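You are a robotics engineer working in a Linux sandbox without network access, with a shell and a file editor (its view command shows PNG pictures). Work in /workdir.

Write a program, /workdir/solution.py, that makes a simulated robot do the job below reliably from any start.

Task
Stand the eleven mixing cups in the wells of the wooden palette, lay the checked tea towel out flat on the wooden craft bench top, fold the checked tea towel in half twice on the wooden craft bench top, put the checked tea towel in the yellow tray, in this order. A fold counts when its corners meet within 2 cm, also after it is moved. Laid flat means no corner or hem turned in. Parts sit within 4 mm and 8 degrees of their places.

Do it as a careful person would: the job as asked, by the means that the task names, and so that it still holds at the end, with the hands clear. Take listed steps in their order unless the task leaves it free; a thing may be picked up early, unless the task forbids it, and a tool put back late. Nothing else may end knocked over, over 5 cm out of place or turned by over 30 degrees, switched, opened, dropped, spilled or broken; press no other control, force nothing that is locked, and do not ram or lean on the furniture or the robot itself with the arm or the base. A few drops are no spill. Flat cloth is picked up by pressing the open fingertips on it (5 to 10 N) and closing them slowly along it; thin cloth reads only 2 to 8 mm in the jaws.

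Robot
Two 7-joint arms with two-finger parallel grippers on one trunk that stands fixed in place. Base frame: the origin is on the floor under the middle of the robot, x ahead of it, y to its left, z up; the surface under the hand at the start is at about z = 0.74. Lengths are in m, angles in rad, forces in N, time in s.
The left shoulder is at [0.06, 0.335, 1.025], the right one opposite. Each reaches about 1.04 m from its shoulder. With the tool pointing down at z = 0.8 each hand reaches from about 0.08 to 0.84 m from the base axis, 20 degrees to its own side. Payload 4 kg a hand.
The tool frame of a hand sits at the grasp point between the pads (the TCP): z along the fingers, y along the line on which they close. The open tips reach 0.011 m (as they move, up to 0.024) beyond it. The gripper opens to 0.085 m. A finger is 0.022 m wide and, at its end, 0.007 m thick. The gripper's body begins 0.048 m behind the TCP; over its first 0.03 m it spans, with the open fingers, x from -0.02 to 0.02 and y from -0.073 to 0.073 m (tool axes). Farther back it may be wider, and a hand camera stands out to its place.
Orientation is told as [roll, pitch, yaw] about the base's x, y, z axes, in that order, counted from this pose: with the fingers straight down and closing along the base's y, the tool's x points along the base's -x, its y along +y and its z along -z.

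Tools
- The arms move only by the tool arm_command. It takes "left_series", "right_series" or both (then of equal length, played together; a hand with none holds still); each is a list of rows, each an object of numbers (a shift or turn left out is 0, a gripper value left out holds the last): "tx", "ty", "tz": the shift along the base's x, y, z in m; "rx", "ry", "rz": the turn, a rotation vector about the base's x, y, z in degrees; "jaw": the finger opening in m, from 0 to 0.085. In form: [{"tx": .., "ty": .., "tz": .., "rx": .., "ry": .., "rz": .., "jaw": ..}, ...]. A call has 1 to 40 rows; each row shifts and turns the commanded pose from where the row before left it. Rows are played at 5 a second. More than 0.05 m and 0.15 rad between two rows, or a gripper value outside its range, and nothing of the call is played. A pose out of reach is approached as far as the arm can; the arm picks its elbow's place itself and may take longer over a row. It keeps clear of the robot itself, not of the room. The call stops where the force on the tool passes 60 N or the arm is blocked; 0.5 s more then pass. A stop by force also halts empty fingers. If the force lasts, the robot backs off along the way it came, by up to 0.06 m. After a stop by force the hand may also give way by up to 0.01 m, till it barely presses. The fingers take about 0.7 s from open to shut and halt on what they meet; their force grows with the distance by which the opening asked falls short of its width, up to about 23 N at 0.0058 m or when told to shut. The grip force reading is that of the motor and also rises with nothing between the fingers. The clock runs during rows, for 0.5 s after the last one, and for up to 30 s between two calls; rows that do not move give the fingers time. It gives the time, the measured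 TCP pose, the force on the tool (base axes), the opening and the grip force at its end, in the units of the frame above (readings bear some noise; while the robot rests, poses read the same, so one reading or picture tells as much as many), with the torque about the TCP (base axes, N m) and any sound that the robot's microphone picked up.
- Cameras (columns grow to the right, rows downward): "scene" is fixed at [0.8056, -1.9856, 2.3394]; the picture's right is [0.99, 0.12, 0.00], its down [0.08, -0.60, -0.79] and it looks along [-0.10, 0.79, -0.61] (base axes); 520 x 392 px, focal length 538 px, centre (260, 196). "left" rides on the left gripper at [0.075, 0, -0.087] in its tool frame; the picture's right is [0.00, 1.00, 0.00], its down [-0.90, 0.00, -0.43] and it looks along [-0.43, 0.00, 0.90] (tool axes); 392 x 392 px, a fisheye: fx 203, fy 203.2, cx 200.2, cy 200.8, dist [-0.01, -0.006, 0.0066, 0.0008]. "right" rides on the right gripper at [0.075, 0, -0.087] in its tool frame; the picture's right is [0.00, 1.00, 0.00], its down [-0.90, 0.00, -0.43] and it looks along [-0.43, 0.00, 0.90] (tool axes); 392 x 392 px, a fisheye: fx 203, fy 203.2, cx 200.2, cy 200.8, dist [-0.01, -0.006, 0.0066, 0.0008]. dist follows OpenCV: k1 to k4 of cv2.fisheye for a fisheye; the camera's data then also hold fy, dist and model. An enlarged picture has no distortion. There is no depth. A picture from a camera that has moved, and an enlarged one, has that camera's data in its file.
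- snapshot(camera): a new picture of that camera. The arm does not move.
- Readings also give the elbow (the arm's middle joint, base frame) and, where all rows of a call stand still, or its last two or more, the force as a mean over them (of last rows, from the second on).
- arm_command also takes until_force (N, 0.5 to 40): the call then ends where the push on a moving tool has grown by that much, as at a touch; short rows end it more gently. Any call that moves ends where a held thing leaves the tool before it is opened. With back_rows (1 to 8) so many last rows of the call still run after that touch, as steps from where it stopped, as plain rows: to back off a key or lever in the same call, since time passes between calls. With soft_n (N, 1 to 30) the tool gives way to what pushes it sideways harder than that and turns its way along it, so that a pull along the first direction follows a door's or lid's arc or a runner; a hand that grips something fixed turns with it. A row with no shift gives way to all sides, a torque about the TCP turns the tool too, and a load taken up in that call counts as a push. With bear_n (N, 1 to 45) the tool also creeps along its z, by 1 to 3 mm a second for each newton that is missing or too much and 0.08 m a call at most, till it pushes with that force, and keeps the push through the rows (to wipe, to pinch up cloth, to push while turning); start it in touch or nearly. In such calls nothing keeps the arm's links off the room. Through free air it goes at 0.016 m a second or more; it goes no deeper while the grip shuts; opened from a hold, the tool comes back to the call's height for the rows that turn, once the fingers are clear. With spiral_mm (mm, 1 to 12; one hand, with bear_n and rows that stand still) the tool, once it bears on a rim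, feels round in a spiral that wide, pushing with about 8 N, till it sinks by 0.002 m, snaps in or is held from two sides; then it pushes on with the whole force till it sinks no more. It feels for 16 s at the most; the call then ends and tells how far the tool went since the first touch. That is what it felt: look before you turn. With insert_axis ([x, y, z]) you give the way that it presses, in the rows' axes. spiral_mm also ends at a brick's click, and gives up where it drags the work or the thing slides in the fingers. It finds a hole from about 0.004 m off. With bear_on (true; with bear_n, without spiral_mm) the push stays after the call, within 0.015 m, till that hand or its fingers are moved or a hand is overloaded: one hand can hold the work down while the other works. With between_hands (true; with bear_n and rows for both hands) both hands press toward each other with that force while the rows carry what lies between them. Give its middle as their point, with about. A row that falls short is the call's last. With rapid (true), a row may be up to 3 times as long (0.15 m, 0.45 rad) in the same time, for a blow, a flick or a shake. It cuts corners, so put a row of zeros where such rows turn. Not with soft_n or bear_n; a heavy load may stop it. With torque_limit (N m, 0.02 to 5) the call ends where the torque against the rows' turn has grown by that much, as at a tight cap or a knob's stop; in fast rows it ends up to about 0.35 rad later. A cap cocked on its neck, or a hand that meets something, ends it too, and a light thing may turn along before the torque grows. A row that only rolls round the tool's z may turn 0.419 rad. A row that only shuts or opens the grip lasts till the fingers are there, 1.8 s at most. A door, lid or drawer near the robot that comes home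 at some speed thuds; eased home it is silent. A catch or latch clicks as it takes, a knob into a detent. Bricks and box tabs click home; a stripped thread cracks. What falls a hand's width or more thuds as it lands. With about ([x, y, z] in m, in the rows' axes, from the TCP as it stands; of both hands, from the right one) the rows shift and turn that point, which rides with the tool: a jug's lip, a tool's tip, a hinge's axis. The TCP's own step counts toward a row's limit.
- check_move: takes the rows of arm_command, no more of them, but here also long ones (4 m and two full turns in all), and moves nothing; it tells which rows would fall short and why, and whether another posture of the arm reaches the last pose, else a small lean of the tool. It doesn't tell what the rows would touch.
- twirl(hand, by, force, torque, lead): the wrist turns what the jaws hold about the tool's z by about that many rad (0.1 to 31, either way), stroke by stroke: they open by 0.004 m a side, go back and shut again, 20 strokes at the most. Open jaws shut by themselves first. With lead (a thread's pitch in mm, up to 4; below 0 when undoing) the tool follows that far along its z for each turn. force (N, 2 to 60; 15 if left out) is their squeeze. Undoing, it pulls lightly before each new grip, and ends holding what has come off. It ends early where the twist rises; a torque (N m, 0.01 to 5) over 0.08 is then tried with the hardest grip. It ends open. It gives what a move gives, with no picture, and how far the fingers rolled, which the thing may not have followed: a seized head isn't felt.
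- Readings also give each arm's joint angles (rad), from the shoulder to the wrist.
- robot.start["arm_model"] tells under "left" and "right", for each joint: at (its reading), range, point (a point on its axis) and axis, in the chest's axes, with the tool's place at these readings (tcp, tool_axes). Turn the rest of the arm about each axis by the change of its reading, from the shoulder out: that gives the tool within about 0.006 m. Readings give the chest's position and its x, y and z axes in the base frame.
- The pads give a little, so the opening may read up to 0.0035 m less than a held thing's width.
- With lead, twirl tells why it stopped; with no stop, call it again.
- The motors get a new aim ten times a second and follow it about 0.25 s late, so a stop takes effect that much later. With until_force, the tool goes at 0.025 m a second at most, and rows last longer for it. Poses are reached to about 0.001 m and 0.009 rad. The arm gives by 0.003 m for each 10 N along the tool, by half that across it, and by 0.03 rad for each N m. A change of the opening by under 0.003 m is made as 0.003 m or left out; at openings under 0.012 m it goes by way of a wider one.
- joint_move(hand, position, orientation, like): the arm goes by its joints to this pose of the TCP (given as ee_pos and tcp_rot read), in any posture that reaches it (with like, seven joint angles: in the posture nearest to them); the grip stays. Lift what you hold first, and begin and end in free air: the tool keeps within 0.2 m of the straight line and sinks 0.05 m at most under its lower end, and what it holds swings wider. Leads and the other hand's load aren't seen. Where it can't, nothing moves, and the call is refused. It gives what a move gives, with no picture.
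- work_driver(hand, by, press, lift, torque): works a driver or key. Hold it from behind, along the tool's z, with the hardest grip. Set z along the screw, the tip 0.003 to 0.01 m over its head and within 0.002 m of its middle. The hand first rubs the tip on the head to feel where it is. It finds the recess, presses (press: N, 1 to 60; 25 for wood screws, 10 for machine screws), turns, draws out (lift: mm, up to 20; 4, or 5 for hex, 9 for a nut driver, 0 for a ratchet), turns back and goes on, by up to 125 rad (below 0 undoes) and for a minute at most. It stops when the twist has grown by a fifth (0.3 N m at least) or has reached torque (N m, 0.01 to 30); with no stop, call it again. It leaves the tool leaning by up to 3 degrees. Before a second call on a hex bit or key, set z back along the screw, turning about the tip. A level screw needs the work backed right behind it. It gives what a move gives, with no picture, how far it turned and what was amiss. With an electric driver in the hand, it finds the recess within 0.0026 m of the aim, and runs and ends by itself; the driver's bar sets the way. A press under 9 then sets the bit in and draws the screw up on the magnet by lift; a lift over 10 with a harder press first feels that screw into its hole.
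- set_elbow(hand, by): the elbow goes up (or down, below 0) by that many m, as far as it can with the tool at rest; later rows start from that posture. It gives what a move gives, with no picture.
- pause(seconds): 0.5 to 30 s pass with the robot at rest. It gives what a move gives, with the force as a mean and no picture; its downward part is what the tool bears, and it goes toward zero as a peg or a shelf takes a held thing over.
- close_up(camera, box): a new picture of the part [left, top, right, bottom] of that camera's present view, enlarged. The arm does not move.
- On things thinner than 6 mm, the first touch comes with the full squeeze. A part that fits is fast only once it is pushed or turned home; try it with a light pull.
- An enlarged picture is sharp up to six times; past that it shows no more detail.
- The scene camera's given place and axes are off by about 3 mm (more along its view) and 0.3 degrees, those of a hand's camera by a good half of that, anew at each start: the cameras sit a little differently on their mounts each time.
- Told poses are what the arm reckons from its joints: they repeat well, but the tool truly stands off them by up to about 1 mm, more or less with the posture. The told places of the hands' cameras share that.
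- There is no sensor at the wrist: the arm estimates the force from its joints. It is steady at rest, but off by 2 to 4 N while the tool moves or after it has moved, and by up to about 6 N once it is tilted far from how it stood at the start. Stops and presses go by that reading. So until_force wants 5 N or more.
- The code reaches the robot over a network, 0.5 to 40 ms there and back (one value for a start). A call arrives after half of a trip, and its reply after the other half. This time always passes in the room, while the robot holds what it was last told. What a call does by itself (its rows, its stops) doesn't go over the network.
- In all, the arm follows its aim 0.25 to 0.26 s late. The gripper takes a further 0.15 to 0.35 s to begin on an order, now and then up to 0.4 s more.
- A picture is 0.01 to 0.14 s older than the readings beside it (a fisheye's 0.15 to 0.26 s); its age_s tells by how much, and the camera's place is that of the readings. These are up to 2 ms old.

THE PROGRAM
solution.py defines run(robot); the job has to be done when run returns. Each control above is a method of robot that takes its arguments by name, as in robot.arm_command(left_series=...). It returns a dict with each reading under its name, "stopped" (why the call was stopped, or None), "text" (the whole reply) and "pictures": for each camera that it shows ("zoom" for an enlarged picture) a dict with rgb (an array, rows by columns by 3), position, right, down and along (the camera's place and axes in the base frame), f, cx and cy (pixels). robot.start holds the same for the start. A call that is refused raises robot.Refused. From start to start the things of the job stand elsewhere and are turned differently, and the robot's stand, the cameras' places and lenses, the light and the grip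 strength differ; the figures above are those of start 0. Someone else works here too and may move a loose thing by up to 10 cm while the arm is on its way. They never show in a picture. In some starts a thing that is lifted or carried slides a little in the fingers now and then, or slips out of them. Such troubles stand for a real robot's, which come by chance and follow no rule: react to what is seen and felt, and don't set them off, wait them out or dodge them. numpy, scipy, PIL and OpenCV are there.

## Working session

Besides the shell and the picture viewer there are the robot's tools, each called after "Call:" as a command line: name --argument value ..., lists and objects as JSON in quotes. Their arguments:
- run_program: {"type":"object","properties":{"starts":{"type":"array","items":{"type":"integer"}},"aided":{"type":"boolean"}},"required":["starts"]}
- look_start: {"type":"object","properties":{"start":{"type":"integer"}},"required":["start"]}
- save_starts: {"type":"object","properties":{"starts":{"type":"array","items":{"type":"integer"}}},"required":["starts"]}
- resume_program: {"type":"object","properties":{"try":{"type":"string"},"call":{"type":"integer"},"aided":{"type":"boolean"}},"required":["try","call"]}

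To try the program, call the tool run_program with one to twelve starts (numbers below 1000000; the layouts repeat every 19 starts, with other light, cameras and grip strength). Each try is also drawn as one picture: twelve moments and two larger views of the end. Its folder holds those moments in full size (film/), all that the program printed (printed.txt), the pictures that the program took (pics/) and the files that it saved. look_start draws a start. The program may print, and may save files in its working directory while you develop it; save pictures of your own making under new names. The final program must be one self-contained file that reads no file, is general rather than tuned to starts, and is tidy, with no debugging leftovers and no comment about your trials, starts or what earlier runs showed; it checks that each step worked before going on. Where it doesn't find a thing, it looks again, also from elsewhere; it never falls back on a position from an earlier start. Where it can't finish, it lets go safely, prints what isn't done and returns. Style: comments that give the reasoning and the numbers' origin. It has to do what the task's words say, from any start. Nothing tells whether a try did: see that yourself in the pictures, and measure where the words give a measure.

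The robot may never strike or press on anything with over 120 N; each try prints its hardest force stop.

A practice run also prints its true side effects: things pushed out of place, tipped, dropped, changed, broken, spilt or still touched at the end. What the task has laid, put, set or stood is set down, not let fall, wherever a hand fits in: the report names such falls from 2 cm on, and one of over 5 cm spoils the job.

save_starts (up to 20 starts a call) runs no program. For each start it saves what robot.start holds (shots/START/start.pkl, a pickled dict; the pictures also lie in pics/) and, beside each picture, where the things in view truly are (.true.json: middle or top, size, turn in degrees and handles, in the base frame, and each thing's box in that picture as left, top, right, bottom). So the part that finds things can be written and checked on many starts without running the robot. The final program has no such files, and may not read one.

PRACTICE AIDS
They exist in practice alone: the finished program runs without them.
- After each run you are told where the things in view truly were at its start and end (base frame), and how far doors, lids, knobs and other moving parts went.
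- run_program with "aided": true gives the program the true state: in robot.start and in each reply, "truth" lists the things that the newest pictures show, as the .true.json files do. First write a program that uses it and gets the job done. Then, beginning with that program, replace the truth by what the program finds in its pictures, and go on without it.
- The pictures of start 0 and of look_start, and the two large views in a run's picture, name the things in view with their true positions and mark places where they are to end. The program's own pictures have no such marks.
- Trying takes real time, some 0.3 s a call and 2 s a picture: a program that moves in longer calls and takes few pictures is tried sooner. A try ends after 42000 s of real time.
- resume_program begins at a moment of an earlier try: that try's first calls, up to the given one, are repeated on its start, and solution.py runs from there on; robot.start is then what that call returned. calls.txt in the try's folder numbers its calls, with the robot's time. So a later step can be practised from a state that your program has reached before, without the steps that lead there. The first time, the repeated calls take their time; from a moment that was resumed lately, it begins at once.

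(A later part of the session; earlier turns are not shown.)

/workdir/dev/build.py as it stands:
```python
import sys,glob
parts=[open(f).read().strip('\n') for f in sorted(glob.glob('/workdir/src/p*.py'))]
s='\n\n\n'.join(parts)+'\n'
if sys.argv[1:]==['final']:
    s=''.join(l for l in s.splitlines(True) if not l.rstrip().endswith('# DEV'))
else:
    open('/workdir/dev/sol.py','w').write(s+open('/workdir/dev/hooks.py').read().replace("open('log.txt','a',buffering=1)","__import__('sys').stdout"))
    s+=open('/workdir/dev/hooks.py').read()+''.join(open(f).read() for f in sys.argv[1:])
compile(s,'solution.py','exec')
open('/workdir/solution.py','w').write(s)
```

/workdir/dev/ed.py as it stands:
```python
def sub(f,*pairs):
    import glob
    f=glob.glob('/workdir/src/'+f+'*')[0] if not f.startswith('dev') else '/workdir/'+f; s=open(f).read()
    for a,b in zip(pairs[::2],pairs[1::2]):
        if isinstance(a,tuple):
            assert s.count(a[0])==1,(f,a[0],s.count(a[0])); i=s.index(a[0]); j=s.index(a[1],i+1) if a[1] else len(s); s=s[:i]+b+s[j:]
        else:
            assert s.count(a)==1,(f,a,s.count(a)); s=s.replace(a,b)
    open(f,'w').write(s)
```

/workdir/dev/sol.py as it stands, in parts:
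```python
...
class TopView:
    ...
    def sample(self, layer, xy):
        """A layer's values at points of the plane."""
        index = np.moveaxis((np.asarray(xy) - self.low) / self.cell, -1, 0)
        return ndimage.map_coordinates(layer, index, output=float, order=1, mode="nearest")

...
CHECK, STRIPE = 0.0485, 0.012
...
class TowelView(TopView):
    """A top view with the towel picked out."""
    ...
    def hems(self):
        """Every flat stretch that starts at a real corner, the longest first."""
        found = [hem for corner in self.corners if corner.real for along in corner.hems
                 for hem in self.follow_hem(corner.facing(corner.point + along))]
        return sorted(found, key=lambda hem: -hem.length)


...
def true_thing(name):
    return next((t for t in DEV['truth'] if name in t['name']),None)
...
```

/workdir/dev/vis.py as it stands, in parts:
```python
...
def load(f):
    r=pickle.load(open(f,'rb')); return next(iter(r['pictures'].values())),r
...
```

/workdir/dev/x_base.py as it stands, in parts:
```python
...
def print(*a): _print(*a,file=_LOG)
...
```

View /workdir/view/m.jpg

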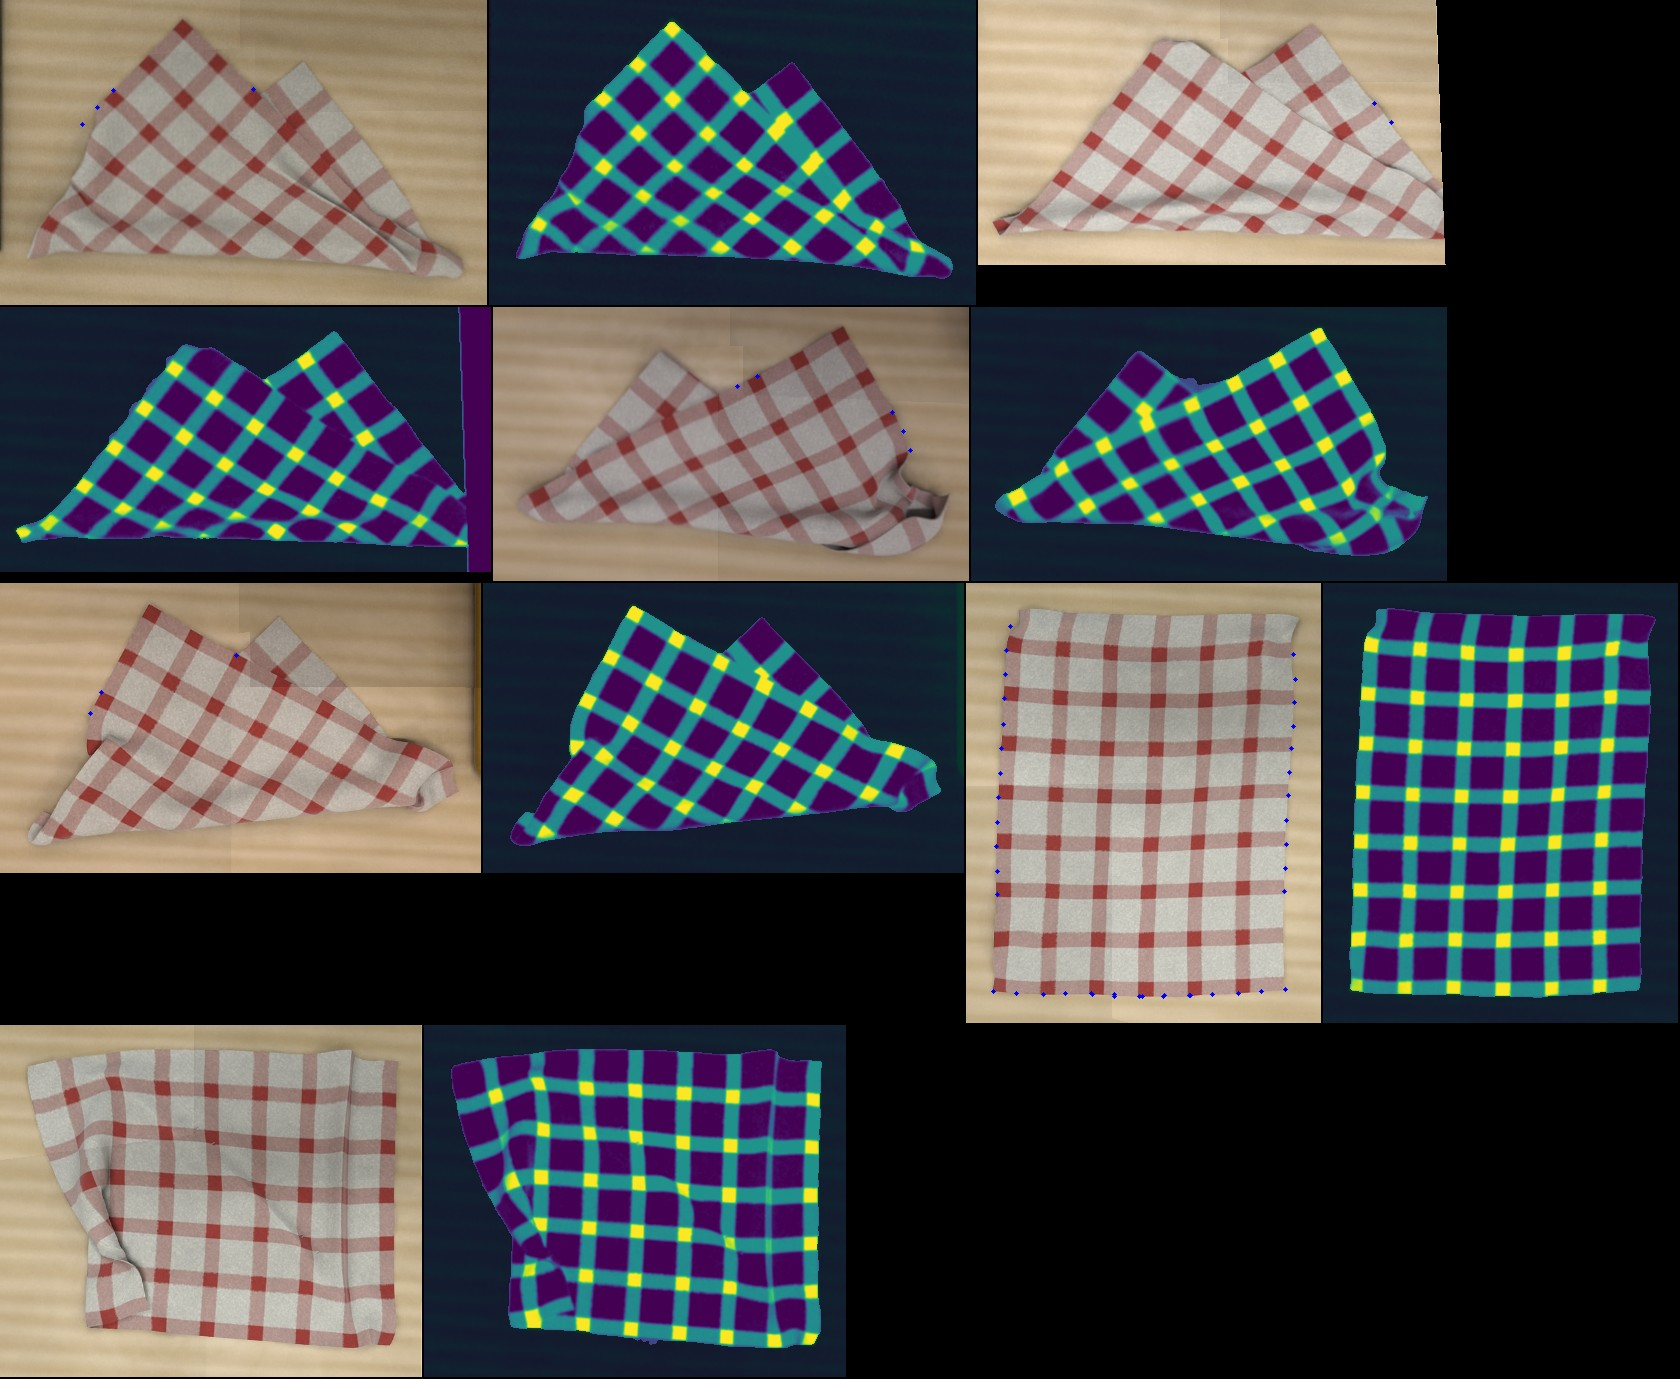

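```bash
cd /workdir && grep -B6 -A6 'passed its limit' runs/009_start10/log.txt | cut -c1-420 | sed -n 3,12p; sed -n 62,70p runs/009_start10/calls.txt | cut -c1-300; cat runs/009_start10/printed.txt | tail -5; ls runs/009_start10/film; python3 dev/flow.py 0.8 $(ls runs/009_start10/film/* | sed -n 5,7p)
```

```text
[60 95s 780r] == by hem 0.1806 -1
[63 102s 827r] pinched [('left', array([ 0.5174, -0.1277]), 0.002, array([2.7, 6.5, 8.2]), 0.7659), ('right', array([ 0.6475, -0.2587]), 0.0024, array([-4.5, -7.8,  5.4]), 0.7654)]
[64 103s 839r]   lifted [0.002, 0.0024]
[64 103s 839r]   TRUE  [[0.51, -0.109, 0.747], [0.701, 0.115, 0.763], [0.541, -0.026, 0.747], [0.668, -0.296, 0.748]] 0.48 0.775
[65 106s 888r]   !! arm_command stopped in row 15 (left hand): the force on the tool passed its limit at 60 N (the readings are from after the
[65 106s 888r] TROUBLE stopped in row 15 (left hand): the force on the tool passed its limit at 60 N (the readings are from after the stop) (hand on the other arm); the commanded pose is now the measured one
[77 122s 1055r] look [([0.834, -0.211], 1, 0.36), ([0.826, -0.054], 1, 0.39), ([0.628, -0.024], 1, 0.4), ([0.775, -0.242], 0, 0.44)] hems []
[77 122s 1055r]   TRUE  [[0.637, -0.132, 0.741], [0.824, -0.054, 0.747], [0.836, -0.21, 0.746], [0.6, -0.139, 0.75]] 0.31 0.786
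[77 122s 1055r] == unravel
[82 134s 1149r] pinched [('right', array([ 0.8015, -0.0916]), 0.0032, array([ 3.8,  0.4, 10.1]), 0.7668)]
62 98.5 s arm_command
63 101.8 s arm_command
64 102.8 s arm_command
65 106.4 s arm_command
66 108.6 s arm_command
67 110.7 s arm_command
68 113.7 s arm_command
69 116.0 s arm_command
70 117.5 s arm_command
00_0s.png
01_21s.png
02_33s.png
03_51s.png
04_77s.png
05_97s.png
06_109s.png
07_129s.png
08_160s.png
09_190s.png
10_214s.png
11_245s.png
(322, 1542, 3)
```

View /workdir/view/m.jpg

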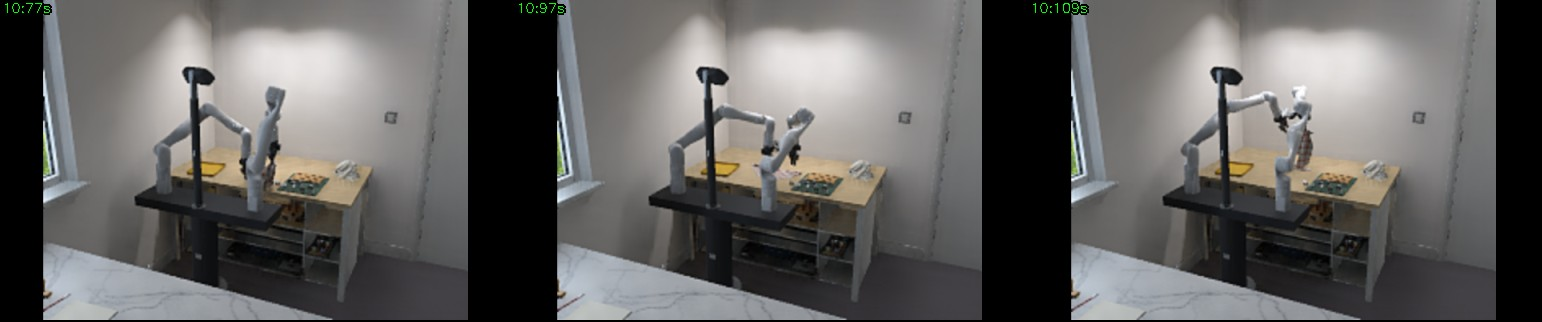

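```bash
cd /workdir && cat > /tmp/t.py <<'E'
import sys,glob,pickle; sys.path.insert(0,'/workdir/dev')
import sol
from sol import *
for f in ('runs/008_start6/d004_towel.pkl','runs/008_start6/d007_towel.pkl','runs/008_start18/d006_towel.pkl','runs/008_start18/d004_towel.pkl'):
    d=pickle.load(open(f,'rb')); v=TowelView(d['pictures'],d['low'],d['high'],d['edge_x'])
    for c in v.corners:
        if not c.real: continue
        for k in (0,1):
            t=np.arange(-0.01,0.41,0.0005); off=0.03 if c.stripes[1-k]>0 else 0.014
            P=c.point+off*c.hems[1-k]+np.outer(t,c.hems[k]); s=v.sample(v.stripes,P); cv=v.sample(v.cover,P)>0.5
            e=t[1:][np.diff((s>0.5)&cv)]; print(c.stripes,k,'cloth',t[cv][[0,-1]].round(3),'edges',(e*1000).round(0).astype(int).tolist())
E
python3 /tmp/t.py
```

```text
(1, -1) 0 cloth [-0.    0.38] edges [0, 14, 48, 62, 97, 111, 145, 159, 195, 209, 244, 258, 294, 308]
(1, -1) 1 cloth [0.001 0.279] edges [36, 50, 84, 98, 132, 148, 182, 195, 230, 243, 276, 280]
(-1, -1) 0 cloth [-0.001  0.291] edges [35, 49, 84, 98, 133, 148, 182, 196, 230, 245, 277, 291]
(-1, -1) 1 cloth [0.001 0.388] edges [33, 48, 82, 96, 131, 146, 179, 194, 229, 244, 278, 292, 326, 341, 375, 388]
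(-1, 1) 0 cloth [-0.001  0.384] edges [33, 49, 82, 97, 131, 146, 181, 196, 230, 245, 278, 292, 327, 342, 368, 384]
(-1, 1) 1 cloth [0.    0.213] edges [0, 14, 47, 61, 95, 110, 143, 159, 193, 202]
(-1, 1) 0 cloth [-0.     0.394] edges [34, 50, 84, 99, 133, 148, 183, 197, 232, 247, 281, 296, 331, 346, 379, 394]
(-1, 1) 1 cloth [-0.     0.262] edges [0, 14, 48, 62, 96, 110, 145, 160, 194, 209, 242, 252]
(1, 1) 0 cloth [-0.001  0.288] edges [-1, 12, 48, 62, 97, 111, 146, 162, 196, 210, 244, 258]
(1, 1) 1 cloth [-0.001  0.392] edges [-1, 14, 47, 62, 98, 112, 146, 162, 196, 211, 246, 260, 295, 309, 344, 359]
(1, -1) 0 cloth [0.    0.389] edges [0, 14, 46, 61, 95, 109, 143, 158, 194, 208, 243, 258, 293, 307]
(1, -1) 1 cloth [0.003 0.292] edges [33, 47, 81, 95, 129, 145, 179, 194, 229, 243, 279, 292]
(-1, -1) 0 cloth [-0.     0.297] edges [36, 50, 86, 100, 135, 150, 185, 200, 234, 250, 283, 298]
(-1, -1) 1 cloth [0.001 0.389] edges [34, 49, 84, 99, 134, 149, 183, 198, 232, 246, 281, 296, 330, 344, 376, 390]
(-1, 1) 0 cloth [0.001 0.374] edges [36, 52, 86, 101, 135, 150, 185, 200, 234, 250, 284, 299, 333, 347]
(-1, 1) 1 cloth [0.    0.232] edges [0, 14, 48, 63, 98, 113, 147, 163, 197, 212]
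(1, -1) 0 cloth [-0.     0.215] edges [0, 14, 46, 62, 95, 110, 144, 159, 193, 208]
(1, -1) 1 cloth [-0.     0.293] edges [34, 49, 85, 99, 134, 149, 184, 198, 233, 248, 280, 294]
(1, 1) 0 cloth [-0.001  0.292] edges [-1, 12, 45, 60, 95, 109, 144, 160, 194, 209, 244, 259, 279, 293]
(1, 1) 1 cloth [0.002 0.341] edges [2, 14, 46, 62, 96, 110, 144, 160, 194, 208, 241, 256, 290, 342]
```

```bash
cd /workdir && python3 - <<'E'
import sys; sys.path.insert(0,'dev')
from ed import sub
sub('p6','CHECK, STRIPE = 0.0485, 0.012','CHECK, STRIPE = 0.0488, 0.0145')
E
python3 dev/build.py dev/y3.py; cat > /tmp/t.py <<'E'
import sys,glob,pickle; sys.path.insert(0,'/workdir/dev')
from sol import *
T=[];F=[]
for f in sorted(glob.glob('runs/00[89]_*/d*_towel.pkl')):
    d=pickle.load(open(f,'rb')); DEV['truth']=d['truth']; t=true_thing('tea towel')
    if not t: continue
    v=TowelView(d['pictures'],d['low'],d['high'],d['edge_x']); Q=np.array(t['own_corners'])
    for c in v.corners:
        e=np.linalg.norm(Q[:,:2]-c.point,axis=1); 
        if e.min()<0.008: T.append(c.misfit)
        elif e.min()>0.015: F.append(c.misfit)
b=np.arange(0.06,0.5,0.02); print(b.round(2)); print(np.histogram(T,b)[0]); print(np.histogram(F,b)[0])
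E
time python3 /tmp/t.py
```

```text
[0.06 0.08 0.1  0.12 0.14 0.16 0.18 0.2  0.22 0.24 0.26 0.28 0.3  0.32 0.34 0.36 0.38 0.4  0.42 0.44 0.46 0.48]
[37 19 14  9  5  9  5  8  6  5  2  9  3  3  7  6 10  6  3  6  9]
[ 1  0  0  0  0  0  0  1  4  6  1  4  5 12  9  5  5 12 10 11  7]
real	0m49.215s
user	0m48.448s
sys	0m0.784s
```

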